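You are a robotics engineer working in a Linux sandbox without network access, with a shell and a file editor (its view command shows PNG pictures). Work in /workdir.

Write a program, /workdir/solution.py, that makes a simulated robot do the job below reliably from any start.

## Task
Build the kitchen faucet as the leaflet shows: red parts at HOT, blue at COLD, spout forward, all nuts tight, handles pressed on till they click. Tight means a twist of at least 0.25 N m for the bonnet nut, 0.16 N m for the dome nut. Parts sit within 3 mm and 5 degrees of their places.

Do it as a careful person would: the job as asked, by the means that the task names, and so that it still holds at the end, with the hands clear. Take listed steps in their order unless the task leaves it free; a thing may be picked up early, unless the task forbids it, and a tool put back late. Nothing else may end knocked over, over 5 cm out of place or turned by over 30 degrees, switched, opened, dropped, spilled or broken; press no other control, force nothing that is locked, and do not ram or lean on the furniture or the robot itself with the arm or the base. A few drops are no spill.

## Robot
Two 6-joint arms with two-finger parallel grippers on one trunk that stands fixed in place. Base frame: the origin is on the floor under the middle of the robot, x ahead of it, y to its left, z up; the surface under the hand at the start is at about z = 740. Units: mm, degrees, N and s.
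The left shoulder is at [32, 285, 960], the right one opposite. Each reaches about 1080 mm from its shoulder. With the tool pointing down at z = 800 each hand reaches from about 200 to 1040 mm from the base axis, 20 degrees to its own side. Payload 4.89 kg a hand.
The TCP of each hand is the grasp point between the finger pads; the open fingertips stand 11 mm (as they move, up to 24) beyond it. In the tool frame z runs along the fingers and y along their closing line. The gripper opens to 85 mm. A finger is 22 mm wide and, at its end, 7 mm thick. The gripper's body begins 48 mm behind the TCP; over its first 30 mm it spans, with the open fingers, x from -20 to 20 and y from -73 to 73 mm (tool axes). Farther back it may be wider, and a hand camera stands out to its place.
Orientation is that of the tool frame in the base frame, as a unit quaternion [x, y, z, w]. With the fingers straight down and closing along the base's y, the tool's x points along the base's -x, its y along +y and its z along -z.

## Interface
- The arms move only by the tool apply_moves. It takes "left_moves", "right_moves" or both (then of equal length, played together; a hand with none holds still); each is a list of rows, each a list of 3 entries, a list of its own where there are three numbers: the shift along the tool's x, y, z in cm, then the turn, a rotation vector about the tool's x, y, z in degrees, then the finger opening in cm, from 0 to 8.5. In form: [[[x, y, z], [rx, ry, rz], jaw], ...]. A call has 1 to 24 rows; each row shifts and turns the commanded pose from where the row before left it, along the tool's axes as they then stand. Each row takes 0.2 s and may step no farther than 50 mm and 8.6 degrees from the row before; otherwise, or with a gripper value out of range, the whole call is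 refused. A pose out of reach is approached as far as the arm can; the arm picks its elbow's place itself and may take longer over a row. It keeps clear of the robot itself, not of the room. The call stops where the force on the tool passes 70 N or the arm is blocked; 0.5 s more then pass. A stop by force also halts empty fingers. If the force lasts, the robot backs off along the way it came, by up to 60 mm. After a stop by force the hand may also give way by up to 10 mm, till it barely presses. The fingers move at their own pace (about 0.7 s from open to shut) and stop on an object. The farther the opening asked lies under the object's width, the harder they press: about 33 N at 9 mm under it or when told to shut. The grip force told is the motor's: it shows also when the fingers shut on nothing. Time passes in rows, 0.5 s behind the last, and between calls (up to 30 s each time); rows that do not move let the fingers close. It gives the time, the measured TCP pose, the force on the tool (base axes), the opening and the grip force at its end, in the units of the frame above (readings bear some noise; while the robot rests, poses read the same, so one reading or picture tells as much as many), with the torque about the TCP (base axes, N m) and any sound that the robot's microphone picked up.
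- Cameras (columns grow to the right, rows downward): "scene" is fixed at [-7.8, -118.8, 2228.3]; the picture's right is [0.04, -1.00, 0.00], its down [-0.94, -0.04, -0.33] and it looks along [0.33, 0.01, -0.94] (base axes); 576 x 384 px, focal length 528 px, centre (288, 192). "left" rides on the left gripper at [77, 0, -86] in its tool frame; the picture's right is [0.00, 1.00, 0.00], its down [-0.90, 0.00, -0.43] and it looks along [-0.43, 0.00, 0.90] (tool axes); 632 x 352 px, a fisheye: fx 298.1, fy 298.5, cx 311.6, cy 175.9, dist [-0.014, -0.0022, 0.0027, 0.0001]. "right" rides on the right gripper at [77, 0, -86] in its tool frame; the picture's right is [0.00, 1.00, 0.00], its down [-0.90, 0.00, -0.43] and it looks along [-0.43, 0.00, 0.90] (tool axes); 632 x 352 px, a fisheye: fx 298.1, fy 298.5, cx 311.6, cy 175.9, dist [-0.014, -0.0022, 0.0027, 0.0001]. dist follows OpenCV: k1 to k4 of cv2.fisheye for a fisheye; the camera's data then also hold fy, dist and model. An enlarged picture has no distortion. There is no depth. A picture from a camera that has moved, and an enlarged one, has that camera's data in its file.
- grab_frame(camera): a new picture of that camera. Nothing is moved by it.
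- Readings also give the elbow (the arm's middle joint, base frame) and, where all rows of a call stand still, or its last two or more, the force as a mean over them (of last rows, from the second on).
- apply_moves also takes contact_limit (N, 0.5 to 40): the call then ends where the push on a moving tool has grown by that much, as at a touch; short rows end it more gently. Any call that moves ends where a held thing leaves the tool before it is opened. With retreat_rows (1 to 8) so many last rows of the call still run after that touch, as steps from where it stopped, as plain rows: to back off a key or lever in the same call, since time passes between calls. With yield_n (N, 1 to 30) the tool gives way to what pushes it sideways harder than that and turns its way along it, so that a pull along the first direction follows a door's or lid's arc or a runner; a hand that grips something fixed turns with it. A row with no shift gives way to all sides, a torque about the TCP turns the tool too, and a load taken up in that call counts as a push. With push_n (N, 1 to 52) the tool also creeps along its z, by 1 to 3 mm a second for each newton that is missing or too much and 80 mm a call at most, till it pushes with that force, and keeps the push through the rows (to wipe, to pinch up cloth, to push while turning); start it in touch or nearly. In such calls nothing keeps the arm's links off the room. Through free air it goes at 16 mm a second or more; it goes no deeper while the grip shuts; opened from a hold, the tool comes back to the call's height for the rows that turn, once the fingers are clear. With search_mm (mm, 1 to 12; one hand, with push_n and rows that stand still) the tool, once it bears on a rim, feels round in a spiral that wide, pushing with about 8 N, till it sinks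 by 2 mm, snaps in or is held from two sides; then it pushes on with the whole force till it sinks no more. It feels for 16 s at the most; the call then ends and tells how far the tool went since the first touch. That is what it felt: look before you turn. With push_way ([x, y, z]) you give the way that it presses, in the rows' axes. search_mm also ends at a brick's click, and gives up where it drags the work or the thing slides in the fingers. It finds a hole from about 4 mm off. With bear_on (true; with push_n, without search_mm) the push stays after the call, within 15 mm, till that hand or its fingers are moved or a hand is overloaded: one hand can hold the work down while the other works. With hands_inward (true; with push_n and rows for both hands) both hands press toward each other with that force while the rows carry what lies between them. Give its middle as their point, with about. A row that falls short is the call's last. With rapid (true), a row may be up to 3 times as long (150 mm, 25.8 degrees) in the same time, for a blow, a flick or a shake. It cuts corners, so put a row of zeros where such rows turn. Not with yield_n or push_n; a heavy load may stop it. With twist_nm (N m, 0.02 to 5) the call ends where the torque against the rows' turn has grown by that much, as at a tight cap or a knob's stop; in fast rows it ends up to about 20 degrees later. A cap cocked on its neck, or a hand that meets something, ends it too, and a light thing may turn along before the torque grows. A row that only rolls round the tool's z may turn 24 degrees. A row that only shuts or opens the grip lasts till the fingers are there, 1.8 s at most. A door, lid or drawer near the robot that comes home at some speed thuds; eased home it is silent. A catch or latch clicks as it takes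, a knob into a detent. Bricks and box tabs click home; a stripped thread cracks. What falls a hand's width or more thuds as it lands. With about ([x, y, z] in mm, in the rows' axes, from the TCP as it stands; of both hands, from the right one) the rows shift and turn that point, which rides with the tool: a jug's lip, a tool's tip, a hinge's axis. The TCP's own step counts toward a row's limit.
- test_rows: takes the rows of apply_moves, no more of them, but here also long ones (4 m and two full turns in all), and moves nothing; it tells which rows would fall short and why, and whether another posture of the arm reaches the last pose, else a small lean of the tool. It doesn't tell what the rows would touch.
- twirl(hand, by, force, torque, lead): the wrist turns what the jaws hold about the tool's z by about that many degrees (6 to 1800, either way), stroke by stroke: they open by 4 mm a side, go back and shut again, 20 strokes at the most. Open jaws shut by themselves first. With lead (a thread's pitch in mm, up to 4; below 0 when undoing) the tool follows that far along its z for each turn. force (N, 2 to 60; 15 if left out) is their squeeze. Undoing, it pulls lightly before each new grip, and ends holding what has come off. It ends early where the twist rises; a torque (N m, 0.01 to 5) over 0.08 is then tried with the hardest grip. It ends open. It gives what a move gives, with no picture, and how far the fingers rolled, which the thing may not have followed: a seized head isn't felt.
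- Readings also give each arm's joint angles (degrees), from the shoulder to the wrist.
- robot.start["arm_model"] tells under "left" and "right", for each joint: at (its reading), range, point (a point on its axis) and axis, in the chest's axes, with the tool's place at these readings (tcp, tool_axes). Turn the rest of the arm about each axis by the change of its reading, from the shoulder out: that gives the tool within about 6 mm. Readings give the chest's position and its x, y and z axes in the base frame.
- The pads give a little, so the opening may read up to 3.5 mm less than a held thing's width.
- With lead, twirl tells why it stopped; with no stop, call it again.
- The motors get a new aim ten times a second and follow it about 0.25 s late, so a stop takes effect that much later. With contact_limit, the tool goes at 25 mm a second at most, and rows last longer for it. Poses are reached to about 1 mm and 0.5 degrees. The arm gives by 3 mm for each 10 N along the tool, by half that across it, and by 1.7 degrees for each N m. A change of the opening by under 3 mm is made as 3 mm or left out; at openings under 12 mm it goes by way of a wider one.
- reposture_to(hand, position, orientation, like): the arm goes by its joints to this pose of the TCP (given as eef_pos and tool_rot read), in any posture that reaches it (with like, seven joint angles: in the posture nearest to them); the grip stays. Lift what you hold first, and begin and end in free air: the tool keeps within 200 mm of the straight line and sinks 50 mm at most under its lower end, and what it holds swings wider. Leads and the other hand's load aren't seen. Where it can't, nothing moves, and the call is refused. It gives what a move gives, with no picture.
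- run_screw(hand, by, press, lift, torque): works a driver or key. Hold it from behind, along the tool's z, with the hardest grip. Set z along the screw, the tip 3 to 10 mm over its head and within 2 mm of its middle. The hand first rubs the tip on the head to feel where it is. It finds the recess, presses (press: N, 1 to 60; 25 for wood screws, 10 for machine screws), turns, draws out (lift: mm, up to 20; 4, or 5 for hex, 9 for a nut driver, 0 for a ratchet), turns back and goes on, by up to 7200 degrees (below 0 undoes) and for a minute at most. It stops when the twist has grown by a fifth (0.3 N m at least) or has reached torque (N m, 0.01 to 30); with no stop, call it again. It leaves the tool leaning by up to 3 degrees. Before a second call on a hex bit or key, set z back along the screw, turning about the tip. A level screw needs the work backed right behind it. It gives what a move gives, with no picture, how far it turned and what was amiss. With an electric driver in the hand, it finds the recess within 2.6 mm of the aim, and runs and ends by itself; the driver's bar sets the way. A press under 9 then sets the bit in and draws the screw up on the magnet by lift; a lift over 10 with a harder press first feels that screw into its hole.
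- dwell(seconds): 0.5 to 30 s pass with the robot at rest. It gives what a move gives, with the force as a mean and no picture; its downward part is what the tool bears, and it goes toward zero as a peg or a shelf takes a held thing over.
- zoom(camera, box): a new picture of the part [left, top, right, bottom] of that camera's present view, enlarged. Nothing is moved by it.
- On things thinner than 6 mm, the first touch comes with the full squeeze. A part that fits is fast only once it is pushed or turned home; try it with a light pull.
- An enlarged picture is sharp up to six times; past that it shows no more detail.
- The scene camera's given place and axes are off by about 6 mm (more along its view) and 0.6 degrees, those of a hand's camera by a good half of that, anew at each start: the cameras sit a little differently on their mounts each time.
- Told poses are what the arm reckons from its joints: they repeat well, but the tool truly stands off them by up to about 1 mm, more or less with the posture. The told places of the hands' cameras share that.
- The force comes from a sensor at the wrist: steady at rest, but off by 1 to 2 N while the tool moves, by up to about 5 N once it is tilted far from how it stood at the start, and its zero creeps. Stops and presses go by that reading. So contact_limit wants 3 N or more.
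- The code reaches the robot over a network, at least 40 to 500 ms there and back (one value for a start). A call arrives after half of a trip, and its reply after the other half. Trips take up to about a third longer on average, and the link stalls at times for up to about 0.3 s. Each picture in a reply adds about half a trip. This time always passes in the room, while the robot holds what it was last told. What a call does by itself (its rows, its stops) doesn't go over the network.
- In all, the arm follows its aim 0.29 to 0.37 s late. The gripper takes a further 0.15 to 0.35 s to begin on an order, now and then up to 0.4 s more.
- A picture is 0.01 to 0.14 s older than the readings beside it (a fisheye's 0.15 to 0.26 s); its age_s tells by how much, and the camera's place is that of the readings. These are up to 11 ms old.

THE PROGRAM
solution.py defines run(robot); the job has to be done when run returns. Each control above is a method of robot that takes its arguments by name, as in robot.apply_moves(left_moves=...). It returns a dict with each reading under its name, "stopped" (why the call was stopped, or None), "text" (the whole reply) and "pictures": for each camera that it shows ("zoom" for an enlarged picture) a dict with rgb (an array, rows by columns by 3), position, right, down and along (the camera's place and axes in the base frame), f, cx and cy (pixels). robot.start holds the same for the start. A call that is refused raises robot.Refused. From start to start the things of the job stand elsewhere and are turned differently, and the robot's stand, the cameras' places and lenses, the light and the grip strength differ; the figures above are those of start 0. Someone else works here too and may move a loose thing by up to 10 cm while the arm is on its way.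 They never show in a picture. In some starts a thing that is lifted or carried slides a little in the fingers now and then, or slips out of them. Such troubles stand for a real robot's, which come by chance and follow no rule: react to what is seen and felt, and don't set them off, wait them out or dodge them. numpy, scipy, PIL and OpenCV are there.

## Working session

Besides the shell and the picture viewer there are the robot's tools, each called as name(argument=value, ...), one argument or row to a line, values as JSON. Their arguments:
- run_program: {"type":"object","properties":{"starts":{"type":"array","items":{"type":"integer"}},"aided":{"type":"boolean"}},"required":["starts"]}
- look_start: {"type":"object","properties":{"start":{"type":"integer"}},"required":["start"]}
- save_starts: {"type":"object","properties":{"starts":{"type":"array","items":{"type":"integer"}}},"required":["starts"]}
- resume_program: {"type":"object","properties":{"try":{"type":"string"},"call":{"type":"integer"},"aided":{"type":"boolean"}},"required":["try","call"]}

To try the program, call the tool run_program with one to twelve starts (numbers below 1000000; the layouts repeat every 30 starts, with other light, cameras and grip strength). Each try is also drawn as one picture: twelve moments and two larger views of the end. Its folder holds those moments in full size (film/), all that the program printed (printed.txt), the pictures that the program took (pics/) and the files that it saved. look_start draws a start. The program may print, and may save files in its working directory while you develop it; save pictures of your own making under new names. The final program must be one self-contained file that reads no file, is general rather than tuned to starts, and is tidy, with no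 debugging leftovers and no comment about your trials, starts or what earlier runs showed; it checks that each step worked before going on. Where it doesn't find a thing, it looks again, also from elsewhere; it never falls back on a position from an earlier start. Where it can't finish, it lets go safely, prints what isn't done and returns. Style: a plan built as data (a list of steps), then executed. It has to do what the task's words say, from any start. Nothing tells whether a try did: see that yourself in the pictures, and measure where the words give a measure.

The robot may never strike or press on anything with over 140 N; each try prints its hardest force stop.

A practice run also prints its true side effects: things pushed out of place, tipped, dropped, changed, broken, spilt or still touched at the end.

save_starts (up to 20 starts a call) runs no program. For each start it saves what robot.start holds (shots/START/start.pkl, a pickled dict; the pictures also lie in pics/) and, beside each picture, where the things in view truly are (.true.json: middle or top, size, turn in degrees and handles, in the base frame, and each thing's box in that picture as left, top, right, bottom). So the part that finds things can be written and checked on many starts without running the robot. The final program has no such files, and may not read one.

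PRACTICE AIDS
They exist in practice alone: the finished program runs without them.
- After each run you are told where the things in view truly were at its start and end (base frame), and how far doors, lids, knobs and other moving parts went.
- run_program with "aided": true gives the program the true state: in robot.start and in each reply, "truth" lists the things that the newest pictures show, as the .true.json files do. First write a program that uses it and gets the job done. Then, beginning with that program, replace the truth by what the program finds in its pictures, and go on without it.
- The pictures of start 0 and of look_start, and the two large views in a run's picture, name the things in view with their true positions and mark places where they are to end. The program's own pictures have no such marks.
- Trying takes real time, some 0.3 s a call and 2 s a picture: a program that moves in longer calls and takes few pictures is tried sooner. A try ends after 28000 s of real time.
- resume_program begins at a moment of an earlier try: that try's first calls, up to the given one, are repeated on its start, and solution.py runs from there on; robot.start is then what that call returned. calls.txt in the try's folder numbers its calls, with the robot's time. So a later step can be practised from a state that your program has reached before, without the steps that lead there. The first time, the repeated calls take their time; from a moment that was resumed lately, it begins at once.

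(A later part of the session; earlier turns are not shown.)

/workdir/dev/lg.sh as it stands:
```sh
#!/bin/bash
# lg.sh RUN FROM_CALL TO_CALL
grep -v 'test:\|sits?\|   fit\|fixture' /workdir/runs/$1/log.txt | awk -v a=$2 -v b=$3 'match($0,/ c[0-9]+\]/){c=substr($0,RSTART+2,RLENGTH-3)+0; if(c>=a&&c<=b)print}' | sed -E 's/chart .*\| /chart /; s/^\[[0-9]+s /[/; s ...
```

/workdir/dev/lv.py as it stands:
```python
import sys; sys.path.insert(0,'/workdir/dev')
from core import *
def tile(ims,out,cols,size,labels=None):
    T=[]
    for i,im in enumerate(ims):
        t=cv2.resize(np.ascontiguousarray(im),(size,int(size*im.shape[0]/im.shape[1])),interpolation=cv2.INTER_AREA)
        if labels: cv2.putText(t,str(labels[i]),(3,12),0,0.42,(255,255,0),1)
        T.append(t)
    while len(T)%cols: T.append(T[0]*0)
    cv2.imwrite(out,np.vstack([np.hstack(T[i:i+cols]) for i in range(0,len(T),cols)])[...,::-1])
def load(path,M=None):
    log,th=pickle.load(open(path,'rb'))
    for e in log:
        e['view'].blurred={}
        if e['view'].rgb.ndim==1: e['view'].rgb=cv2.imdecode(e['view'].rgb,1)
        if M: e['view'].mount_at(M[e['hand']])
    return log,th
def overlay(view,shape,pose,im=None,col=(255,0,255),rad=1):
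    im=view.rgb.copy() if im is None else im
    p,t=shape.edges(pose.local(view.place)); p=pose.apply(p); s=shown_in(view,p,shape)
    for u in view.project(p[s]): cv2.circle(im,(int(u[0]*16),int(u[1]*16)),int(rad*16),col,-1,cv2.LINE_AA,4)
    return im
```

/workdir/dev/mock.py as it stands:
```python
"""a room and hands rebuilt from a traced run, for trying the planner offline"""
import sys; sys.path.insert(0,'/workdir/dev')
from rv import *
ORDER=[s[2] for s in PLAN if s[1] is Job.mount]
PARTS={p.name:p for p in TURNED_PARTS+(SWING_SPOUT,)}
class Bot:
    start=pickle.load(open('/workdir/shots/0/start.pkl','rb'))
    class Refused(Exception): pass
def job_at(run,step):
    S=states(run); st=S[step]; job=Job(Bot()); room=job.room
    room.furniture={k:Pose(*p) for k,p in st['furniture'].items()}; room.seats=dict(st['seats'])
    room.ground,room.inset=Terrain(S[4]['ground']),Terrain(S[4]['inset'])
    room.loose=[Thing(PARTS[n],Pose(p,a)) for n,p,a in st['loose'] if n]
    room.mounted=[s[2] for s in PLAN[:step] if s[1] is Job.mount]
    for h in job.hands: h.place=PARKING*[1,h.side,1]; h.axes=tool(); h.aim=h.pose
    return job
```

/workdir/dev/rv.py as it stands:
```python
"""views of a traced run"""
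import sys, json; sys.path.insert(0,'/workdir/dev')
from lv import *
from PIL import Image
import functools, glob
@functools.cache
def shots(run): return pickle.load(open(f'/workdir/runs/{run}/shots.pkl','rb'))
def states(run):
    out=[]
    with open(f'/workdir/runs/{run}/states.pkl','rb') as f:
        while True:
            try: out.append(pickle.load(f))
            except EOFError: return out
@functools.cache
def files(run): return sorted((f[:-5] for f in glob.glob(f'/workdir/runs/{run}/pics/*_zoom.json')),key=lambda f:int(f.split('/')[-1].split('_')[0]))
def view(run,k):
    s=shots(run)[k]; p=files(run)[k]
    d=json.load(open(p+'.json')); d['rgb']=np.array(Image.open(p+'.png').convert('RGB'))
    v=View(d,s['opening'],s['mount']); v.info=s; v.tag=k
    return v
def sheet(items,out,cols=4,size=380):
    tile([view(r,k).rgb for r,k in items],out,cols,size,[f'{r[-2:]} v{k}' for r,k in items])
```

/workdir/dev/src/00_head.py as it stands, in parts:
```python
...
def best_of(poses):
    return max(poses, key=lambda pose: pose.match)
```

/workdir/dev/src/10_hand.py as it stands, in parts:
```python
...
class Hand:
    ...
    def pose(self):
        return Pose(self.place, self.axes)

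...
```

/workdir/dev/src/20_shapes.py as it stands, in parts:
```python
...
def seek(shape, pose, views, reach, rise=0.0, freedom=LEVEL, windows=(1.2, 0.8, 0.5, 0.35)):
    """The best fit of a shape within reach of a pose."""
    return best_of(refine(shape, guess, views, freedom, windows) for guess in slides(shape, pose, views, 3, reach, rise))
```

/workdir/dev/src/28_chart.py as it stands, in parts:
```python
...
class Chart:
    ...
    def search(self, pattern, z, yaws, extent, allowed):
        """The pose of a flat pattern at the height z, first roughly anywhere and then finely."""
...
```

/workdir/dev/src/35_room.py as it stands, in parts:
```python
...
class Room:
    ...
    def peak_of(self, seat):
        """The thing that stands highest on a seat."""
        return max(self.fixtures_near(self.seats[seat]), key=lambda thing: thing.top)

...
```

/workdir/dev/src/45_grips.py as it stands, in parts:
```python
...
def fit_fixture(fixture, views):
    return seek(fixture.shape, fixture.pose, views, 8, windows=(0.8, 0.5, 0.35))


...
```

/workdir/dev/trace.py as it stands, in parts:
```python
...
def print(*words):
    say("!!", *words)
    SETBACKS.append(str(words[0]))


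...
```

run_program(
  starts=[136,137,138,139,150,151,152,153],
  aided=true,
)

```text
start 136: the program ran to its end; ended at 1506 s after 798 calls; force stops 0; side effects: none; picture: runs/030_start136/film.png
truly, at the start (base frame, mm): faucet body middle [487.0, 33.0, 789.0], turned -95.0 degrees; seat washer middle [343.0, -9.0, 743.0], turned -111.0 degrees; hot cartridge middle [241.0, -195.0, 763.0], turned -119.0 degrees; valve cover middle [503.0, 311.0, 758.0], turned -42.0 degrees; seat washer middle [259.0, 202.0, 743.0], turned 147.0 degrees; cold cartridge middle [430.0, 381.0, 763.0], turned -162.0 degrees; valve cover middle [351.0, -197.0, 758.0], turned -155.0 degrees; slip ring middle [265.0, 57.0, 757.0], turned -89.0 degrees; swing spout middle [455.0, -330.0, 766.0], turned 14.0 degrees; slip ring middle [267.0, -13.0, 757.0], turned -89.0 degrees; bonnet nut middle [410.0, 289.0, 747.0], turned -64.0 degrees; hot handle middle [345.0, -279.0, 753.0], turned 149.0 degrees; bonnet nut middle [526.0, -180.0, 747.0], turned -119.0 degrees; cold handle middle [266.0, 382.0, 753.0], turned 91.0 degrees; dome nut middle [571.0, 421.0, 751.0], turned -54.0 degrees; leaflet middle [727.0, 109.0, 873.0], turned -89.0 degrees
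truly, at the end (base frame, mm): faucet body middle [487.0, 33.0, 789.0], turned -95.0 degrees; seat washer middle [479.0, -67.0, 797.0], turned -122.0 degrees; hot cartridge middle [495.0, 133.0, 823.0], turned -108.0 degrees; valve cover middle [496.0, 133.0, 808.0], turned -32.0 degrees; seat washer middle [496.0, 132.0, 797.0], turned 150.0 degrees; cold cartridge middle [480.0, -66.0, 823.0], turned 149.0 degrees; valve cover middle [480.0, -66.0, 808.0], turned -99.0 degrees; slip ring middle [488.0, 33.0, 792.0], turned -81.0 degrees; swing spout middle [408.0, 39.0, 830.0], turned -95.0 degrees; slip ring middle [487.0, 33.0, 827.0], turned -109.0 degrees; bonnet nut middle [495.0, 133.0, 812.0], turned -91.0 degrees; hot handle middle [495.0, 133.0, 845.0], turned -171.0 degrees; bonnet nut middle [479.0, -67.0, 812.0], turned -116.0 degrees; cold handle middle [480.0, -66.0, 845.0], turned 31.0 degrees; dome nut middle [487.0, 33.0, 840.0], turned -104.0 degrees; spout rest middle [506.0, -346.0, 763.0], turned -64.0 degrees
1 setbacks; The faucet is built.; real 2186 cpu 176 MB 458

start 137: the program ran to its end; ended at 1226 s after 663 calls; force stops 0; side effects: none; picture: runs/030_start137/film.png
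truly, at the start (base frame, mm): faucet body middle [609.0, 54.0, 789.0], turned -78.0 degrees; seat washer middle [631.0, 289.0, 743.0], turned 90.0 degrees; hot cartridge middle [471.0, -34.0, 763.0], turned 92.0 degrees; valve cover middle [492.0, 424.0, 758.0], turned 125.0 degrees; seat washer middle [433.0, 27.0, 743.0], turned -137.0 degrees; cold cartridge middle [325.0, 418.0, 763.0], turned -49.0 degrees; valve cover middle [565.0, -430.0, 758.0], turned 89.0 degrees; slip ring middle [353.0, 26.0, 757.0], turned -97.0 degrees; swing spout middle [691.0, -311.0, 766.0], turned -112.0 degrees; slip ring middle [344.0, -44.0, 757.0], turned -97.0 degrees; bonnet nut middle [383.0, 164.0, 747.0], turned -179.0 degrees; hot handle middle [351.0, -239.0, 753.0], turned -101.0 degrees; bonnet nut middle [447.0, -162.0, 747.0], turned 166.0 degrees; cold handle middle [348.0, 278.0, 753.0], turned 97.0 degrees; dome nut middle [424.0, 316.0, 751.0], turned 1.0 degrees; leaflet middle [861.0, 135.0, 873.0], turned -86.0 degrees
truly, at the end (base frame, mm): faucet body middle [609.0, 54.0, 789.0], turned -78.0 degrees; seat washer middle [630.0, -44.0, 797.0], turned 55.0 degrees; hot cartridge middle [589.0, 152.0, 823.0], turned 120.0 degrees; valve cover middle [589.0, 152.0, 808.0], turned 122.0 degrees; seat washer middle [589.0, 152.0, 797.0], turned -137.0 degrees; cold cartridge middle [630.0, -44.0, 823.0], turned -98.0 degrees; valve cover middle [629.0, -44.0, 808.0], turned 160.0 degrees; slip ring middle [610.0, 54.0, 792.0], turned -83.0 degrees; swing spout middle [531.0, 38.0, 830.0], turned -79.0 degrees; slip ring middle [610.0, 54.0, 827.0], turned -109.0 degrees; bonnet nut middle [589.0, 152.0, 812.0], turned -174.0 degrees; hot handle middle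 [589.0, 152.0, 845.0], turned -75.0 degrees; bonnet nut middle [630.0, -44.0, 812.0], turned 175.0 degrees; cold handle middle [630.0, -44.0, 845.0], turned 64.0 degrees; dome nut middle [609.0, 54.0, 840.0], turned -31.0 degrees; spout rest middle [579.0, -335.0, 763.0], turned -88.0 degrees
0 setbacks; The faucet is built.; real 1865 cpu 117 MB 456

start 138: the program ran to its end; ended at 1430 s after 809 calls; force stops 0; side effects: none; picture: runs/030_start138/film.png
truly, at the start (base frame, mm): faucet body middle [526.0, 146.0, 789.0], turned -85.0 degrees; seat washer middle [396.0, 389.0, 743.0], turned 80.0 degrees; hot cartridge middle [543.0, -242.0, 763.0], turned -48.0 degrees; valve cover middle [433.0, 455.0, 758.0], turned 95.0 degrees; seat washer middle [324.0, -6.0, 743.0], turned 3.0 degrees; cold cartridge middle [393.0, 139.0, 763.0], turned 143.0 degrees; valve cover middle [382.0, -4.0, 758.0], turned 170.0 degrees; slip ring middle [256.0, 145.0, 757.0], turned -96.0 degrees; swing spout middle [484.0, -405.0, 766.0], turned 127.0 degrees; slip ring middle [249.0, 76.0, 757.0], turned -96.0 degrees; bonnet nut middle [368.0, 375.0, 747.0], turned 161.0 degrees; hot handle middle [292.0, -140.0, 753.0], turned 120.0 degrees; bonnet nut middle [505.0, -131.0, 747.0], turned -11.0 degrees; cold handle middle [336.0, 305.0, 753.0], turned -4.0 degrees; dome nut middle [282.0, 474.0, 751.0], turned -59.0 degrees; leaflet middle [746.0, 143.0, 873.0], turned -91.0 degrees
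truly, at the end (base frame, mm): faucet body middle [526.0, 146.0, 789.0], turned -85.0 degrees; seat washer middle [516.0, 245.0, 797.0], turned 54.0 degrees; hot cartridge middle [516.0, 246.0, 823.0], turned -12.0 degrees; valve cover middle [516.0, 246.0, 808.0], turned 100.0 degrees; seat washer middle [535.0, 46.0, 797.0], turned 21.0 degrees; cold cartridge middle [535.0, 47.0, 823.0], turned 130.0 degrees; valve cover middle [535.0, 46.0, 808.0], turned 175.0 degrees; slip ring middle [526.0, 146.0, 792.0], turned -77.0 degrees; swing spout middle [447.0, 138.0, 830.0], turned -84.0 degrees; slip ring middle [526.0, 146.0, 827.0], turned -84.0 degrees; bonnet nut middle [516.0, 246.0, 812.0], turned 106.0 degrees; hot handle middle [516.0, 246.0, 845.0], turned 140.0 degrees; bonnet nut middle [535.0, 47.0, 812.0], turned -4.0 degrees; cold handle middle [535.0, 47.0, 845.0], turned -29.0 degrees; dome nut middle [526.0, 146.0, 840.0], turned -109.0 degrees; spout rest middle [413.0, -319.0, 763.0], turned -87.0 degrees
1 setbacks; The faucet is built.; real 2210 cpu 182 MB 475

start 139: the program ran to its end; ended at 1459 s after 766 calls; force stops 0; side effects: none; picture: runs/030_start139/film.png
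truly, at the start (base frame, mm): faucet body middle [541.0, 16.0, 789.0], turned -96.0 degrees; seat washer middle [381.0, 323.0, 743.0], turned -131.0 degrees; hot cartridge middle [447.0, -229.0, 763.0], turned -12.0 degrees; valve cover middle [489.0, 330.0, 758.0], turned 92.0 degrees; seat washer middle [397.0, -30.0, 743.0], turned 60.0 degrees; cold cartridge middle [566.0, 326.0, 763.0], turned -108.0 degrees; valve cover middle [559.0, -218.0, 758.0], turned -147.0 degrees; slip ring middle [305.0, 122.0, 757.0], turned -92.0 degrees; swing spout middle [625.0, -416.0, 775.0], turned 52.0 degrees; slip ring middle [302.0, 52.0, 757.0], turned -92.0 degrees; bonnet nut middle [391.0, 214.0, 747.0], turned -148.0 degrees; hot handle middle [320.0, -177.0, 753.0], turned 78.0 degrees; bonnet nut middle [409.0, -115.0, 747.0], turned 94.0 degrees; cold handle middle [423.0, 386.0, 753.0], turned 87.0 degrees; dome nut middle [638.0, 333.0, 751.0], turned 126.0 degrees; spout rest middle [597.0, -360.0, 763.0], turned -62.0 degrees
truly, at the end (base frame, mm): faucet body middle [541.0, 16.0, 789.0], turned -96.0 degrees; seat washer middle [531.0, -84.0, 797.0], turned -161.0 degrees; hot cartridge middle [551.0, 116.0, 823.0], turned 10.0 degrees; valve cover middle [551.0, 116.0, 808.0], turned 12.0 degrees; seat washer middle [552.0, 116.0, 797.0], turned 69.0 degrees; cold cartridge middle [531.0, -84.0, 823.0], turned -143.0 degrees; valve cover middle [531.0, -83.0, 808.0], turned 159.0 degrees; slip ring middle [541.0, 15.0, 827.0], turned -95.0 degrees; swing spout middle [462.0, 24.0, 830.0], turned -96.0 degrees; slip ring middle [542.0, 15.0, 792.0], turned -86.0 degrees; bonnet nut middle [552.0, 115.0, 812.0], turned -163.0 degrees; hot handle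 middle [551.0, 116.0, 845.0], turned 87.0 degrees; bonnet nut middle [531.0, -84.0, 812.0], turned 125.0 degrees; cold handle middle [531.0, -84.0, 845.0], turned 38.0 degrees; dome nut middle [541.0, 16.0, 840.0], turned 96.0 degrees; spout rest middle [597.0, -360.0, 763.0], turned -62.0 degrees
1 setbacks; The faucet is built.; real 2161 cpu 195 MB 463

start 150: the program ran to its end; ended at 1272 s after 686 calls; force stops 0; side effects: none; picture: runs/030_start150/film.png
truly, at the start (base frame, mm): faucet body middle [550.0, -6.0, 789.0], turned -92.0 degrees; seat washer middle [649.0, 276.0, 743.0], turned 86.0 degrees; hot cartridge middle [448.0, -299.0, 763.0], turned 35.0 degrees; valve cover middle [539.0, 249.0, 758.0], turned -104.0 degrees; seat washer middle [422.0, -232.0, 743.0], turned -57.0 degrees; cold cartridge middle [433.0, 389.0, 763.0], turned -40.0 degrees; valve cover middle [737.0, -255.0, 758.0], turned 166.0 degrees; slip ring middle [386.0, 95.0, 757.0], turned -90.0 degrees; swing spout middle [669.0, -508.0, 775.0], turned 0.0 degrees; slip ring middle [386.0, 25.0, 757.0], turned -90.0 degrees; bonnet nut middle [386.0, 233.0, 747.0], turned -74.0 degrees; hot handle middle [368.0, -357.0, 753.0], turned -131.0 degrees; bonnet nut middle [356.0, -142.0, 747.0], turned -54.0 degrees; cold handle middle [444.0, 307.0, 753.0], turned -100.0 degrees; dome nut middle [675.0, 349.0, 751.0], turned -85.0 degrees; spout rest middle [620.0, -428.0, 763.0], turned -105.0 degrees
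truly, at the end (base frame, mm): faucet body middle [550.0, -7.0, 789.0], turned -92.0 degrees; seat washer middle [553.0, 93.0, 797.0], turned 63.0 degrees; hot cartridge middle [553.0, 94.0, 823.0], turned 77.0 degrees; valve cover middle [554.0, 94.0, 808.0], turned 59.0 degrees; seat washer middle [547.0, -107.0, 797.0], turned -38.0 degrees; cold cartridge middle [547.0, -107.0, 823.0], turned -88.0 degrees; valve cover middle [548.0, -107.0, 808.0], turned 165.0 degrees; slip ring middle [550.0, -7.0, 827.0], turned -91.0 degrees; swing spout middle [470.0, -5.0, 830.0], turned -91.0 degrees; slip ring middle [551.0, -6.0, 792.0], turned -69.0 degrees; bonnet nut middle [553.0, 93.0, 812.0], turned -104.0 degrees; hot handle middle [553.0, 94.0, 845.0], turned -88.0 degrees; bonnet nut middle [547.0, -106.0, 812.0], turned -68.0 degrees; cold handle middle [547.0, -107.0, 845.0], turned -146.0 degrees; dome nut middle [550.0, -7.0, 840.0], turned -115.0 degrees; spout rest middle [620.0, -428.0, 763.0], turned -105.0 degrees
0 setbacks; The faucet is built.; real 1977 cpu 128 MB 454

start 151: the program ran to its end; ended at 1273 s after 686 calls; force stops 0; side effects: none; picture: runs/030_start151/film.png
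truly, at the start (base frame, mm): faucet body middle [515.0, 100.0, 789.0], turned -90.0 degrees; seat washer middle [352.0, 426.0, 743.0], turned 96.0 degrees; hot cartridge middle [630.0, -205.0, 763.0], turned 61.0 degrees; valve cover middle [451.0, 528.0, 758.0], turned 106.0 degrees; seat washer middle [516.0, -146.0, 743.0], turned -146.0 degrees; cold cartridge middle [389.0, 101.0, 763.0], turned 150.0 degrees; valve cover middle [660.0, -66.0, 758.0], turned 164.0 degrees; slip ring middle [305.0, 168.0, 757.0], turned -85.0 degrees; swing spout middle [358.0, -317.0, 775.0], turned -72.0 degrees; slip ring middle [311.0, 98.0, 757.0], turned -85.0 degrees; bonnet nut middle [502.0, 356.0, 747.0], turned -47.0 degrees; hot handle middle [335.0, -184.0, 753.0], turned -61.0 degrees; bonnet nut middle [309.0, -78.0, 747.0], turned -133.0 degrees; cold handle middle [421.0, 414.0, 753.0], turned 17.0 degrees; dome nut middle [522.0, 438.0, 751.0], turned 104.0 degrees; leaflet middle [767.0, 207.0, 873.0], turned -78.0 degrees
truly, at the end (base frame, mm): faucet body middle [515.0, 100.0, 789.0], turned -90.0 degrees; seat washer middle [515.0, 200.0, 797.0], turned 40.0 degrees; hot cartridge middle [515.0, 200.0, 823.0], turned 91.0 degrees; valve cover middle [516.0, 200.0, 808.0], turned 47.0 degrees; seat washer middle [515.0, 0.0, 797.0], turned -128.0 degrees; cold cartridge middle [515.0, 0.0, 823.0], turned 150.0 degrees; valve cover middle [515.0, 0.0, 808.0], turned 104.0 degrees; slip ring middle [514.0, 100.0, 827.0], turned -89.0 degrees; swing spout middle [436.0, 100.0, 830.0], turned -90.0 degrees; slip ring middle [516.0, 100.0, 792.0], turned -71.0 degrees; bonnet nut middle [515.0, 200.0, 812.0], turned -74.0 degrees; hot handle middle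 [515.0, 200.0, 845.0], turned -31.0 degrees; bonnet nut middle [515.0, 0.0, 812.0], turned -148.0 degrees; cold handle middle [515.0, 0.0, 845.0], turned -29.0 degrees; dome nut middle [515.0, 100.0, 840.0], turned 64.0 degrees; spout rest middle [460.0, -305.0, 763.0], turned -66.0 degrees
0 setbacks; The faucet is built.; real 1969 cpu 137 MB 451

start 152: the program ran to its end; ended at 1391 s after 698 calls; force stops 0; side effects: none; picture: runs/030_start152/film.png
truly, at the start (base frame, mm): faucet body middle [544.0, 71.0, 789.0], turned -90.0 degrees; seat washer middle [451.0, 328.0, 743.0], turned -144.0 degrees; hot cartridge middle [363.0, -111.0, 763.0], turned -33.0 degrees; valve cover middle [578.0, 297.0, 758.0], turned -60.0 degrees; seat washer middle [337.0, 176.0, 743.0], turned 167.0 degrees; cold cartridge middle [323.0, 334.0, 763.0], turned -50.0 degrees; valve cover middle [342.0, -179.0, 758.0], turned -32.0 degrees; slip ring middle [370.0, 99.0, 757.0], turned -101.0 degrees; swing spout middle [551.0, -338.0, 766.0], turned -113.0 degrees; slip ring middle [357.0, 31.0, 757.0], turned -101.0 degrees; bonnet nut middle [423.0, 240.0, 747.0], turned -98.0 degrees; hot handle middle [343.0, -343.0, 753.0], turned 12.0 degrees; bonnet nut middle [498.0, -156.0, 747.0], turned -80.0 degrees; cold handle middle [322.0, 263.0, 753.0], turned 76.0 degrees; dome nut middle [562.0, 466.0, 751.0], turned 76.0 degrees; spout rest middle [616.0, -275.0, 763.0], turned -84.0 degrees
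truly, at the end (base frame, mm): faucet body middle [544.0, 71.0, 789.0], turned -90.0 degrees; seat washer middle [544.0, -28.0, 797.0], turned 175.0 degrees; hot cartridge middle [544.0, 171.0, 823.0], turned -2.0 degrees; valve cover middle [544.0, 170.0, 808.0], turned 134.0 degrees; seat washer middle [544.0, 171.0, 797.0], turned 169.0 degrees; cold cartridge middle [543.0, -29.0, 823.0], turned -92.0 degrees; valve cover middle [543.0, -29.0, 808.0], turned -153.0 degrees; slip ring middle [544.0, 71.0, 792.0], turned -104.0 degrees; swing spout middle [464.0, 72.0, 830.0], turned -91.0 degrees; slip ring middle [544.0, 71.0, 827.0], turned -121.0 degrees; bonnet nut middle [544.0, 171.0, 812.0], turned -131.0 degrees; hot handle middle [544.0, 171.0, 845.0], turned 71.0 degrees; bonnet nut middle [544.0, -29.0, 812.0], turned -70.0 degrees; cold handle middle [543.0, -29.0, 845.0], turned 46.0 degrees; dome nut middle [544.0, 71.0, 840.0], turned 30.0 degrees
0 setbacks; The faucet is built.; real 2067 cpu 138 MB 452

start 153: the program ran to its end; ended at 1528 s after 874 calls; force stops 0; side effects: none; picture: runs/030_start153/film.png
truly, at the start (base frame, mm): faucet body middle [515.0, -50.0, 789.0], turned -90.0 degrees; seat washer middle [388.0, 10.0, 749.0], turned -7.0 degrees; hot cartridge middle [341.0, -334.0, 763.0], turned 176.0 degrees; valve cover middle [680.0, 234.0, 758.0], turned 40.0 degrees; seat washer middle [385.0, 154.0, 747.0], turned 53.0 degrees; cold cartridge middle [463.0, 147.0, 763.0], turned -68.0 degrees; valve cover middle [411.0, -269.0, 758.0], turned 81.0 degrees; slip ring middle [354.0, 59.0, 757.0], turned -86.0 degrees; swing spout middle [521.0, -477.0, 775.0], turned -20.0 degrees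; slip ring middle [359.0, -11.0, 757.0], turned -86.0 degrees; bonnet nut middle [485.0, 247.0, 747.0], turned -42.0 degrees; hot handle middle [355.0, -444.0, 753.0], turned 122.0 degrees; bonnet nut middle [348.0, -186.0, 747.0], turned -16.0 degrees; cold handle middle [356.0, 314.0, 753.0], turned -9.0 degrees; dome nut middle [437.0, 359.0, 751.0], turned -92.0 degrees; leaflet middle [794.0, -107.0, 873.0], turned -89.0 degrees
truly, at the end (base frame, mm): faucet body middle [515.0, -50.0, 789.0], turned -90.0 degrees; seat washer middle [515.0, 50.0, 797.0], turned -1.0 degrees; hot cartridge middle [515.0, 50.0, 823.0], turned -139.0 degrees; valve cover middle [514.0, -151.0, 808.0], turned 10.0 degrees; seat washer middle [515.0, -151.0, 797.0], turned -95.0 degrees; cold cartridge middle [514.0, -150.0, 823.0], turned -90.0 degrees; valve cover middle [514.0, 50.0, 808.0], turned 65.0 degrees; slip ring middle [515.0, -50.0, 827.0], turned -92.0 degrees; swing spout middle [436.0, -49.0, 830.0], turned -91.0 degrees; slip ring middle [515.0, -50.0, 792.0], turned -85.0 degrees; bonnet nut middle [515.0, 50.0, 812.0], turned -67.0 degrees; hot handle middle [515.0, 50.0, 845.0], turned -178.0 degrees; bonnet nut middle [515.0, -150.0, 812.0], turned -23.0 degrees; cold handle middle [514.0, -150.0, 845.0], turned -54.0 degrees; dome nut middle [515.0, -50.0, 840.0], turned -136.0 degrees; spout rest middle [594.0, -428.0, 763.0], turned -106.0 degrees
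2 setbacks; The faucet is built.; real 2351 cpu 233 MB 464
```

```bash
cd /workdir; grep "!!" runs/030_*/log.txt | cut -c1-200; grep -c STUCK runs/030_*/log.txt; grep "stop: twirl" runs/030_start136/log.txt | cut -c1-260; ls pics runs/002_start0/pics runs/003_start0/pics | head -60
```

```text
runs/030_start136/log.txt:[225s c133] !! mount the seat washer at COLD: the fingers do not hold the seat washer
runs/030_start136/log.txt:[1506s c798] !! The faucet is built.
runs/030_start137/log.txt:[1226s c663] !! The faucet is built.
runs/030_start138/log.txt:[1112s c648] !! mount the dome nut at POST: the POST seat is not seen where it was
runs/030_start138/log.txt:[1430s c809] !! The faucet is built.
runs/030_start139/log.txt:[740s c366] !! mount the valve cover at COLD: the valve cover slipped out of the right hand
runs/030_start139/log.txt:[1459s c766] !! The faucet is built.
runs/030_start150/log.txt:[1272s c686] !! The faucet is built.
runs/030_start151/log.txt:[1273s c686] !! The faucet is built.
runs/030_start152/log.txt:[1391s c698] !! The faucet is built.
runs/030_start153/log.txt:[206s c130] !! mount the seat washer at COLD: the seat washer is no longer where it was seen
runs/030_start153/log.txt:[382s c265] !! mount the cold cartridge at COLD: the cold cartridge slipped out of the right hand
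runs/030_start153/log.txt:[1528s c874] !! The faucet is built.
runs/030_start136/log.txt:0
runs/030_start137/log.txt:0
runs/030_start138/log.txt:0
runs/030_start139/log.txt:0
runs/030_start150/log.txt:0
runs/030_start151/log.txt:1
runs/030_start152/log.txt:1
runs/030_start153/log.txt:1
[593s c329]    stop: twirl None fingers rolled: 1010.0 strokes: 7
[617s c330]    stop: twirl the twist at the wrist rose to the torque asked for fingers rolled: 82.0 strokes: 3
[760s c379]    stop: twirl the twist at the wrist rose to the torque asked for fingers rolled: 1037.0 strokes: 8
[1361s c731]    stop: twirl None fingers rolled: 1000.0 strokes: 7
[1388s c732]    stop: twirl the twist at the wrist rose to the torque asked for fingers rolled: 93.0 strokes: 3
[1456s c768]    stop: twirl the twist at the wrist rose to the torque asked for fingers rolled: 1.0 strokes: 2
pics:
a.png
b.png
scenes0.png
scenes1.png

runs/002_start0/pics:
001_zoom.pngls: cannot access 'runs/003_start0/pics': No such file or directory
```

```bash
cd /workdir; dev/lg.sh 030_start138 600 720 | cut -c1-200; echo; dev/lg.sh 030_start136 118 175 | cut -c1-200; grep -B4 -A5 STUCK runs/030_start15[123]/log.txt | cut -c18-170
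```

```text
[c605] inspect [248.5 76 754.3] tilt 0.0 m 0.93 true [249.0, 76.0, 757.0] tilt 0 
[c610] last [249.3 76.7 754.3] tilt 0.0 m 0.94 moved 1.1 v179 
[c611] straddle left [248.5 76 754.2] tilt 0.0 m 0.78 tool [248.7 75.2 776.9] yaw -90 tilt 0 jaw 50 v179 
[c613] grasp open 35.5 held [ 1.2 0.6 22.7] m 0.83 slant 0 able ['left', 'right'] 
[c618] seat [526 147.2 790 ] yaw -69 v181 
[c620] watch [526.2 147.1 841.3] tilt 0.2 m 0.79 held [ 1.1 1 22.7] v182 
[c623] watch [526 147.3 825.9] tilt 0.2 m 0.79 held [ 1.2 0.9 22.7] v183 
[c623] lower ok [526 147.3 825.9] 
[c631] sits True true [526.0, 146.0, 792.0] tilt 1 
[c631] == mount the dome nut at POST
[c637] inspect [282.7 475.4 739.8] tilt 0.0 m 0.92 true [282.0, 474.0, 751.0] tilt 0 
[c640] last [282.7 475.4 739.8] tilt 0.0 m 0.96 moved 0.1 v188 
[c641] straddle left [282.7 475.4 739.8] tilt 0.0 m 0.92 tool [285.6 476.5 766.3] yaw 15 tilt 10 jaw 50 v188 
[c643] grasp open 34.7 held [-1.6 0.9 26.9] m 0.82 slant 10 able ['left', 'right'] 
[c648] !! mount the dome nut at POST: the POST seat is not seen where it was
[c654] set down [376.2 22 740 ] tilt 0.0 m 0.00 tool tilt 10 yaw -60 
[c697] chart dome_nut[376 24.]0.99 
[c710] inspect [513.3 164.3 848.3] tilt 85.7 m 0.39 true [375.0, 22.0, 751.0] tilt 0 (cpu 9)
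[c710] sits False true [375.0, 22.0, 751.0] tilt 0 (cpu 9)
[c716] inspect [375.5 22.9 739.5] tilt 0.0 m 0.95 true [375.0, 22.0, 751.0] tilt 0 
[c719] last [375.7 22.9 739.5] tilt 0.0 m 0.90 moved 0.1 v209 
[c720] straddle left [375.5 23 739.6] tilt 0.0 m 0.91 tool [375.6 22.7 767.6] yaw -45 tilt 0 jaw 50 v209 

[c121] sits True true [496.0, 132.0, 797.0] tilt 0 
[c121] == mount the seat washer at COLD
[c127] inspect [344.2 -8.7 739.6] tilt 0.0 m 0.98 true [343.0, -9.0, 743.0] tilt 0 
[c130] last [344.3 -9.1 739.6] tilt 0.0 m 0.99 moved 0.4 v41 
[c131] straddle left [344.1 -8.8 740.1] tilt 0.0 m 0.94 tool [343.7 -8.8 767.5] yaw -45 tilt 0 jaw 33 v41 
[c133] !! mount the seat washer at COLD: the fingers do not hold the seat washer
/log.txt-[965s c537]    watch [515.3  99.3 843.1] tilt 1.3 m 0.81 held [35.9  0.2 22.7] v156 
/log.txt-[970s c540]    watch [514.7 100.6 823.1] tilt 1.5 m 0.83 held [35.9 -0.2 25.1] v157 
/log.txt-[974s c542]    watch [515.3 100.1 801.5] tilt 0.8 m 0.85 held [36.2  0.2 22.2] v158 
/log.txt-[976s c544]    watch [515.2 100.2 801. ] tilt 0.9 m 0.93 held [36.5  0.2 22.3] v159 
/log.txt:[976s c544]   lower STUCK [515.2 100.2 801. ] 
/log.txt-[979s c547]    watch [515.3  99.7 803.8] tilt 0.6 m 0.87 held [36.4  0.1 22.4] v160 
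/log.txt-[983s c550]    watch [511.8  99.8 793.6] tilt 4.3 m 0.92 held [33.6  0.4 24.1] v161 
/log.txt-[983s c550]   lower ok [511.8  99.8 793.6] 
/log.txt-[992s c558]    sits? [514.1  99.8 794.2] tilt 0.0 m 0.52 raw 0.52 v162,163 
/log.txt-[992s c558]    sits? [515.8  99.8 794.6] tilt 3.8 m 0.89 raw 0.89 v162,163 

/log.txt-[1056s c547]   seat [543.5  71.1 790. ] yaw 180 v160 
/log.txt-[1059s c549]    watch [542.9  71.6 839.1] tilt 0.9 m 1.00 held [58.8 -0.1 45.1] v161 
/log.txt-[1064s c552]    watch [543.2  71.1 825.3] tilt 0.6 m 0.98 held [58.4  0.1 43.4] v162 
/log.txt-[1066s c554]    watch [545.4  71.4 826.7] tilt 4.4 m 1.00 held [60.6  0.  41.4] v163 
/log.txt:[1066s c554]   lower STUCK [545.4  71.4 826.7] 
/log.txt-[1071s c557]    watch [543.8  71.9 830. ] tilt 0.5 m 1.00 held [60.5  0.1 41.2] v164 
/log.txt-[1077s c560]    watch [541.6  71.  793. ] tilt 4.0 m 0.98 held [58.3  0.3 42.6] v165 
/log.txt-[1077s c560]   lower ok [541.6  71.  793. ] 
/log.txt-[1087s c568]    sits? [542.9  71.5 793.9] tilt 0.0 m 0.63 raw 0.63 v166,167 
/log.txt-[1087s c568]   sits True true [464.0, 73.0, 829.0] tilt 3 

/log.txt-[977s c557]   seat [ 513.8 -149.6  800. ] yaw -90 v158 
/log.txt-[979s c559]    watch [ 513.2 -149.8  847.7] tilt 0.2 m 0.96 held [ 0.3 -0.5 37.1] v159 
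/log.txt-[985s c562]    watch [ 514.3 -149.9  799.9] tilt 0.3 m 0.96 held [ 0.  -0.5 37.1] v160 
/log.txt-[986s c564]    watch [ 514.4 -149.8  800.1] tilt 0.2 m 0.94 held [ 0.2 -0.5 37.1] v161 
/log.txt:[986s c564]   lower STUCK [ 514.4 -149.8  800.1] 
/log.txt-[989s c567]    watch [ 513.7 -149.7  802.6] tilt 0.2 m 0.94 held [ 0.5 -0.3 37.1] v162 
/log.txt-[993s c570]    watch [ 513.6 -150.2  790.6] tilt 0.3 m 0.96 held [-0.2 -0.3 37.1] v163 
/log.txt-[993s c570]   lower ok [ 513.6 -150.2  790.6] 
/log.txt-[1000s c578]    sits? [ 513.4 -150.3  790.4] tilt 0.0 m 0.94 raw 0.94 v164,165 
/log.txt-[1000s c578]   sits True true [514.0, -151.0, 808.0] tilt 0 
```

View /workdir/runs/002_start0/pics/001_zoom.png

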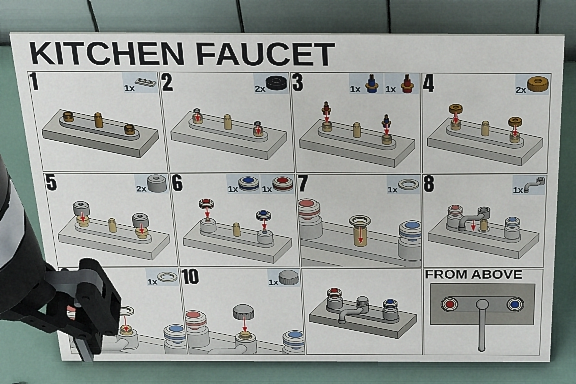

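```bash
cd /workdir; grep -E "^(12[89]|13[0-9]) " runs/030_start136/moves.txt | cut -c1-200; grep -E "^\[[0-9]+s c(13[3-9]|1[4-9][0-9])\]" runs/030_start136/log.txt | cut -c1-220 | head -12;  grep "fixture" runs/030_start138/log.txt | tail -6; python3 - <<'EOF'
import sys; sys.path.insert(0,'/workdir/dev')
from rv import *
sheet([('030_start138',190),('030_start138',211),('030_start136',41),('030_start136',40)],'/tmp/a.png',4,420)
EOF
```

```text
129 216.4 left 8 aim [344.2  -8.7 806.3] off [ 0.4  0.3 -0.2] jaw 33.4 33.7 F [0.2, 0.2, 0.5] 0.1  
130 view 41 left place [345.4  -8.7 806.3] aim [344.5  -8.5 806.1]
131 220.6 left 14 aim [344.1  -8.8 766.8] off [-0.4  0.   0.7] jaw 33.4 33.7 F [-0.1, 0.1, 0.3] 0.1 {'contact_limit': 6.0} 
132 222.4 left 1 aim [344.   -8.8 767. ] off [-0.5 -0.1  2.6] jaw 15.4 14.4 F [-0.8, 0.2, 5.8] 1.4  
133 224.6 left 1 aim [343.5  -8.9 769.6] off [-0.1  0.1  0.2] jaw 26.4 26.8 F [0.2, -0.3, -0.1] 0.1  
134 225.7 left 1 aim [343.5  -8.9 769.6] off [-0.1  0.1  0.1] jaw 26.4 26.8 F [0.2, -0.2, 0.1] 0.1  
135 226.7 left 1 aim [343.5  -8.9 769.7] off [-0.1  0.1  0.1] jaw 26.4 26.8 F [0.0, -0.1, 0.1] 0.0  
137 228.8 left 5 aim [343.4  -8.8 814.7] off [ 0.7 -0.1 -2.3] jaw 26.4 26.8 F [0.1, 0.4, -0.1] 0.1  
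138 229.9 right 1 aim [ 381.1 -519.4 1080.6] off [-0.2  0.   0.1] jaw 85.0 85.1 F [0.3, 0.9, -1.6] 0.0  
139 230.9 right 1 aim [ 381.1 -519.4 1080.6] off [-0.2  0.   0.1] jaw 85.0 85.1 F [0.2, 0.9, -1.3] 0.2  
[225s c133] !! mount the seat washer at COLD: the fingers do not hold the seat washer
[286s c178]   chart body[488.  34.]1.06 board[268.  22.]0.88 rest[ 506. -346.]0.82 leaflet[630. 106.]1.12 | swing_spout[ 437. -247.]0.74 hot_handle[ 346. -278.]1.16 cold_handle[270. 382.]1.11 bonnet_nut[ 526. -180.]0.97 
[301s c184]    fixture [479.9 -67.1 790. ] tilt 0.0 m 0.98 moved 1.6 v54,55 
[307s c190]    fit [484.9 -70.3 788.4] tilt 0.0 m 0.00 v56,57 
[307s c190]   inspect [461.8 -72.2 786.3] tilt 60.4 m 0.12 true [343.0, -9.0, 743.0] tilt 0 
[307s c190]   sits False true [343.0, -9.0, 743.0] tilt 0 
[318s c196]    fit [344.3  -8.8 740. ] tilt 0.0 m 0.99 v58,59 
[318s c196]   inspect [344.3  -8.8 740. ] tilt 0.0 m 0.99 true [343.0, -9.0, 743.0] tilt 0 
[322s c199]    last [344.1  -9.  740. ] tilt 0.0 m 1.00 moved 0.3 v60 
[896s c505]    fixture [535.3  47.9 800. ] tilt 0.0 m 0.86 moved 0.3 v149 
[954s c554]    fixture [525.9 147.3 790. ] tilt 0.0 m 0.98 moved 0.7 v163 
[1016s c586]    fixture [525.3 146.8 790. ] tilt 0.0 m 0.93 moved 0.8 v172 
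[1071s c618]    fixture [526.  147.2 790. ] tilt 0.0 m 0.94 moved 0.8 v181 
[1112s c648]    fixture [531.4 141.5 790. ] tilt 0.0 m 0.39 moved 7.8 v190 
[1228s c727]    fixture [525.9 147.2 790. ] tilt 0.0 m 0.93 moved 0.8 v211 
```

View /tmp/a.png

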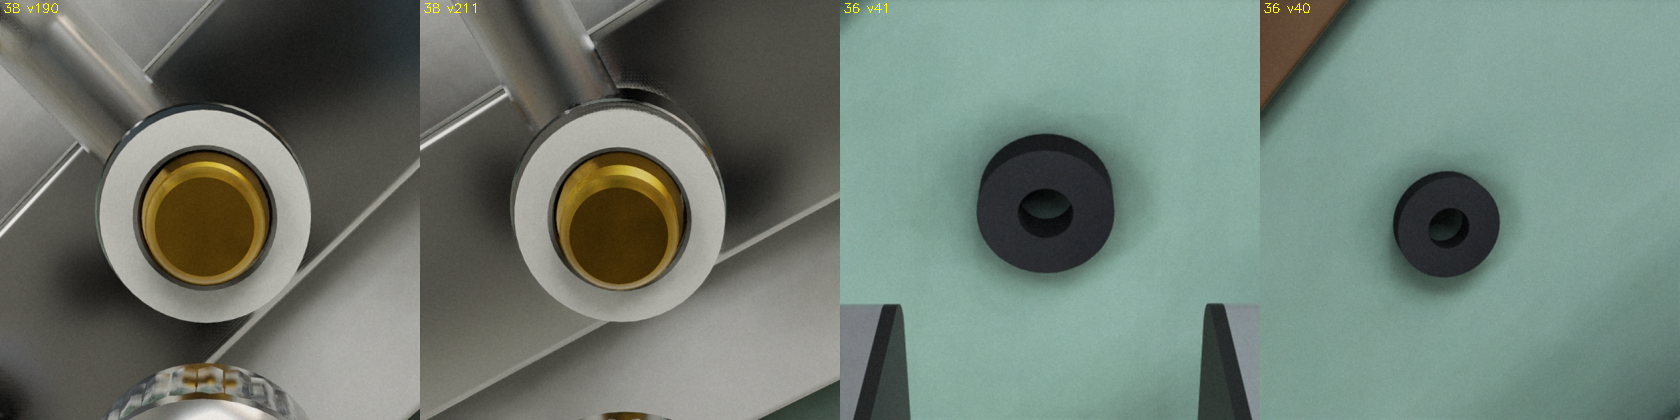

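```bash
cd /workdir; cat > /tmp/e.py <<'EOF'
import sys; sys.path.insert(0,'dev'); from edit import sub
sub('45_grips.py',
('''    return seek(fixture.shape, fixture.pose, views, 8, windows=(0.8, 0.5, 0.35))
''','''    return best_of(seek(fixture.shape, fixture.pose, views, reach, windows=(0.8, 0.5, 0.35)) for reach in (2, 8))
'''))
EOF
python3 /tmp/e.py; python3 - <<'EOF'
import sys; sys.path.insert(0,'/workdir/dev')
from mock import *
job=job_at('030_start138',22); v=view('030_start138',190)
peak=job.room.peak_of('POST'); p=fit_fixture(peak,[v]); print(p.place,p.match,peak.pose.place)
EOF
cat runs/02[4-9]_*/log.txt runs/030_*/log.txt | grep "!!" | grep -v "faucet is built\|Not done" | sed -E 's/.*: //; s/(left|right) hand/hand/; s/(hot|cold) //' | sort | uniq -c | sort -rn | head -50
```

```text
[525.96 147.26 790.  ] 0.9351481851481857 [526.04 147.15 790.  ]
     20 the valve cover slipped out of the hand
     20 the swing spout slipped out of the hand
     20 the cartridge slipped out of the hand
     18 the handle slipped out of the hand
     14 the swing spout is no longer where it was seen
     13 the bonnet nut slipped out of the hand
     12 the seat washer slipped out of the hand
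      8 the slip ring slipped out of the hand
      8 the hand fell short
      7 the dome nut slipped out of the hand
      5 the fingers do not hold the seat washer
      5 the cartridge is no longer where it was seen
      5 no cartridge is found
      4 the valve cover is no longer where it was seen
      4 the seat washer is no longer where it was seen
      4 the fingers do not hold the swing spout
      4 no seat washer is found
      3 no swing spout is found
      3 no handle is found
      2 the spout is not seen on its post
      2 the cartridge does not sit right
      2 no hand gets to the cartridge
      2 no hand gets to a place to look from
      1 the valve cover does not go onto its seat
      1 the swing spout is not gripped straight
      1 the swing spout has slid in the fingers
      1 the swing spout does not go onto its seat
      1 the handle is not gripped straight
      1 the handle is no longer where it was seen
      1 the fingers do not hold the dome nut
      1 the cartridge has slid in the fingers
      1 the POST seat is not seen where it was
      1 no hand gets to the slip ring
      1 no hand gets to a free spot for the swing spout
      1 no hand gets to a free spot for the handle
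```

```bash
cd /workdir; for r in $(grep -l "fingers do not hold the seat washer" runs/02[4-9]_*/log.txt); do d=$(dirname $r); grep -B1 "fingers do not hold the seat washer" $r | cut -c1-170; for c in $(grep "fingers do not hold the seat washer" $r | sed -E 's/.* c([0-9]+)\].*/\1/'); do grep -E "^($((c-2))|$((c-1))) " $d/moves.txt | cut -c1-150; done; done
python3 - <<'EOF'
import re,glob,numpy as np
Z=[]
for f in glob.glob('/workdir/runs/0[23][0-9]_*/moves.txt'):
    if int(f.split('/')[-2][:3])<24: continue
    for l in open(f):
        m=re.search(r'(left|right) 1 aim \[([^\]]*)\] off \[([^\]]*)\] jaw 15.4 ([\d.]+) F \[([^\]]*)\] ([\d.]+)',l)
        if m:
            a=np.array(m[2].split(),float); o=np.array(m[3].split(),float); F=eval(m[5])
            if a[2]<770: Z.append((a[2],o[2],float(m[4]),F[2],float(m[6]),a[0],a[1]))
Z=np.array(Z); np.set_printoptions(precision=1,suppress=True,linewidth=200)
print(len(Z)); print(np.percentile(Z,[0,5,25,50,75,95,100],axis=0))
print(Z[np.argsort(-Z[:,1])[:10]])
EOF
```

```text
[174s c99]   straddle right [397.2 129.2 739.7] tilt 0.0 m 0.96 tool [397.  128.9 765.1] yaw -60 tilt 0 jaw 33 v32 
[177s c101] !! mount the seat washer at HOT: the fingers do not hold the seat washer
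99 173.5 right 14 aim [397.2 129.2 765.7] off [-0.2 -0.3 -0.6] jaw 33.4 33.3 F [1.2, 0.2, 0.3] 0.1 {'contact_limit': 6.0} 
100 175.1 right 1 aim [397.1 129.1 765.6] off [-0.2 -0.3 -0.5] jaw 15.4 15.4 F [1.1, 0.3, 0.2] 0.1  
[212s c131]   straddle right [ 515.8 -146.1  741. ] tilt 0.0 m 0.98 tool [ 516.3 -146.1  766.5] yaw 60 tilt 0 jaw 33 v41 
[215s c133] !! mount the seat washer at COLD: the fingers do not hold the seat washer
131 212.4 right 14 aim [ 515.8 -146.1  767.1] off [ 0.5 -0.  -0.6] jaw 33.4 33.7 F [0.3, 0.3, 0.2] 0.1 {'contact_limit': 6.0} 
132 213.8 right 1 aim [ 515.9 -146.1  766.9] off [ 0.3 -0.  -0.4] jaw 15.4 15.5 F [0.1, 0.2, 0.3] 0.0  
[295s c204]   straddle left [322.1 173.6 739.7] tilt 0.0 m 0.97 tool [321.6 177.6 765.7] yaw -75 tilt 0 jaw 33 v61 
[297s c206] !! mount the seat washer at COLD: the fingers do not hold the seat washer
204 294.6 left 14 aim [321.1 177.4 765.7] off [ 0.5  0.2 -0. ] jaw 33.4 33.7 F [0.3, -0.2, 0.5] 0.1 {'contact_limit': 6.0} 
205 295.9 left 1 aim [321.2 177.5 765.7] off [ 0.3  0.1 -0. ] jaw 15.4 15.7 F [0.3, -0.2, 0.3] 0.1  
[1156s c663]   straddle right [301.5 -76.7 760.7] tilt 78.8 m 0.57 tool [317.5 -76.7 782.8] yaw -2 tilt 49 jaw 33 v209 
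[1158s c665] !! mount the seat washer at COLD: the fingers do not hold the seat washer
663 1155.6 right 14 aim [317.1 -76.1 782.9] off [ 0.4 -0.6 -0.1] jaw 33.4 33.6 F [-2.1, -0.7, -0.3] 0.2 {'contact_limit': 6.0} 
664 1157.0 right 1 aim [317.2 -76.3 782.9] off [-0.5 -0.3  0.5] jaw 15.4 15.7 F [-1.9, -0.2, 1.6] 0.2  
116
[[ 765.    -0.9   14.4   -1.1    0.   232.7 -474.5]
 [ 765.5   -0.6   17.3   -0.4    5.8  271.4 -274.6]
 [ 765.8   -0.3   17.7    0.1    7.6  349.5 -139.7]
 [ 766.     0.    18.     0.5    8.4  421.   120.3]
 [ 766.4    0.3   18.     0.7    9.4  490.5  275.7]
 [ 767.8    0.6   18.5    1.4   11.5  648.6  425. ]
 [ 769.5    2.6   18.8    5.8   12.6  753.   431. ]]
[[ 767.     2.6   14.4    5.8    1.4  344.    -8.8]
 [ 766.6    0.8   18.1    1.9    5.6  421.1  431. ]
 [ 767.9    0.8   18.     0.7    9.1  374.7  126. ]
 [ 766.2    0.7   17.6    0.5    7.3  352.6 -474.5]
 [ 766.4    0.7   17.9    3.1    9.4  397.7  -29.5]
 [ 765.7    0.6   18.     0.8    9.3  573.5  160.8]
 [ 766.4    0.6   17.9    0.3    6.3  351.4  424.9]
 [ 766.6    0.6   18.     0.7    6.9  513.7 -137.6]
 [ 766.3    0.6   17.9    0.3    8.9  380.2  323.9]
 [ 766.4    0.6   17.7    0.6    9.4  542.8   41.6]]
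```

```bash
cd /workdir; cat dev/drop.py; dev/lg.sh 030_start139 360 420 | cut -c1-170 | head -12; dev/lg.sh 030_start153 258 340 | cut -c1-170 | head -20
```

```text
# ---------------------------------------------------------------- development: parts are let fall on purpose
_follow, DROPPED, CHANCE, SPOUT_DROPS = Hand.follow, {}, 0.25, 1
RNG = np.random.default_rng()


def follow(hand, stops, *a, **k):
    step = NOW["step"]
    if hand.load and sys._getframe(1).f_code.co_name == "approach" and sys._getframe(3).f_code.co_name == "bring":
        spout = hand.load is SWING_SPOUT
        DROPPED[step] = DROPPED.get(step, 0) + 1
        if DROPPED[step] <= (SPOUT_DROPS if spout else 1) and (hand.load is DOME_NUT or RNG.random() < (0.6 if spout else CHANCE)):
            rows = hand.rows(stops, 45.0)
            cut = int(RNG.integers(4, max(min(len(rows) - 2, 26), 5))) if not spout else len(rows) - int(RNG.integers(4, 12))
            rows = rows[:cut - 2] + [[r[0], r[1], (hand.span + 12) / 10] for r in rows[cut - 2:cut + 2]]
            if hand.load is DOME_NUT:
                j = hand.jaw / 10
                rows = [[[0, 0, -2], [0, 0, 0], j]] * 4 + [[[0, 0, 0], [0, 8, 0], j]] * 9 + [[[0, 0, 0], [0, 0, 0], 5]] * 5 + [[[0, 0, 0], [0, -8, 0], 5]] * 9
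            for first in range(0, len(rows), 24):
                hand.read(hand.robot.apply_moves(**{hand.name + "_moves": rows[first:first + 24]}))
            say("  LET FALL", hand.load.name, "row", cut, hand.load_pose.place)
            hand.set_jaw(hand.jaw)
    return _follow(hand, stops, *a, **k)


Hand.follow = follow
[c361] last [ 558.9 -218.5 740.5] tilt 0.0 m 0.94 moved 0.5 v107 
[c362] straddle right [ 559.1 -218.3 740.3] tilt 0.0 m 0.89 tool [ 559.8 -217.9 776.2] yaw 60 tilt 0 jaw 63 v107 
[c364] grasp open 49.2 held [ 0.6 0.2 35.9] m 0.95 slant 0 able ['left', 'right'] 
[c366] stop: apply_moves stopped in row 10 (right hand): the held thing left the tool; the commanded pose is now the measured one
[c366] !! mount the valve cover at COLD: the valve cover slipped out of the right hand
[c410] chart swing_spout[ 556 -361.]0.69 hot_handle[ 322 -176.]1.16 cold_handle[424 386.]1.14 slip_ring[304 122.]1.00 slip_ring[302 52.]1.00 valve_cov
[c258] last [462.1 147.3 739.5] tilt 0.0 m 0.94 moved 0.2 v78 
[c261] straddle right [462 147.5 739.7] tilt 0.0 m 0.94 tool [461.9 148 785.2] yaw -60 tilt 0 jaw 28 v78 
[c263] grasp open 14.1 held [-0 0.1 45.3] m 0.93 slant 0 able ['left', 'right'] 
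[c265] stop: apply_moves stopped in row 18 (right hand): the held thing left the tool; the commanded pose is now the measured one
[c265] !! mount the cold cartridge at COLD: the cold cartridge slipped out of the right hand
[c310] chart swing_spout[ 548 -397.]0.68 hot_handle[ 354 -444.]1.17 cold_handle[356 314.]1.14 bonnet_nut[ 346 -186.]0.98 bonnet_nut[484 246.]0.98 cold
[c322] inspect [ 516.6 -150.7 791.8] tilt 0.0 m 0.00 true [418.0, -91.0, 750.0] tilt 109 (cpu 9)
[c322] sits False true [418.0, -91.0, 750.0] tilt 109 (cpu 10)
[c328] inspect [395.1 -91 758 ] tilt 108.8 m 0.92 true [418.0, -91.0, 750.0] tilt 109 
[c331] last [395.3 -91.2 758 ] tilt 108.8 m 0.94 moved 0.2 v98 
[c333] straddle right [395.2 -91.1 757.8] tilt 108.8 m 0.92 tool [405.4 -91.2 776.5] yaw 0 tilt 29 jaw 34 v98 
[c335] grasp open 19.5 held [-0.7 0.4 21.2] m 0.83 slant 80 able ['left', 'right'] (cpu 10)
[c340] set down [ 504.6 -284.7 751 ] tilt 79.5 m 0.83 tool tilt 0 yaw -20 
```

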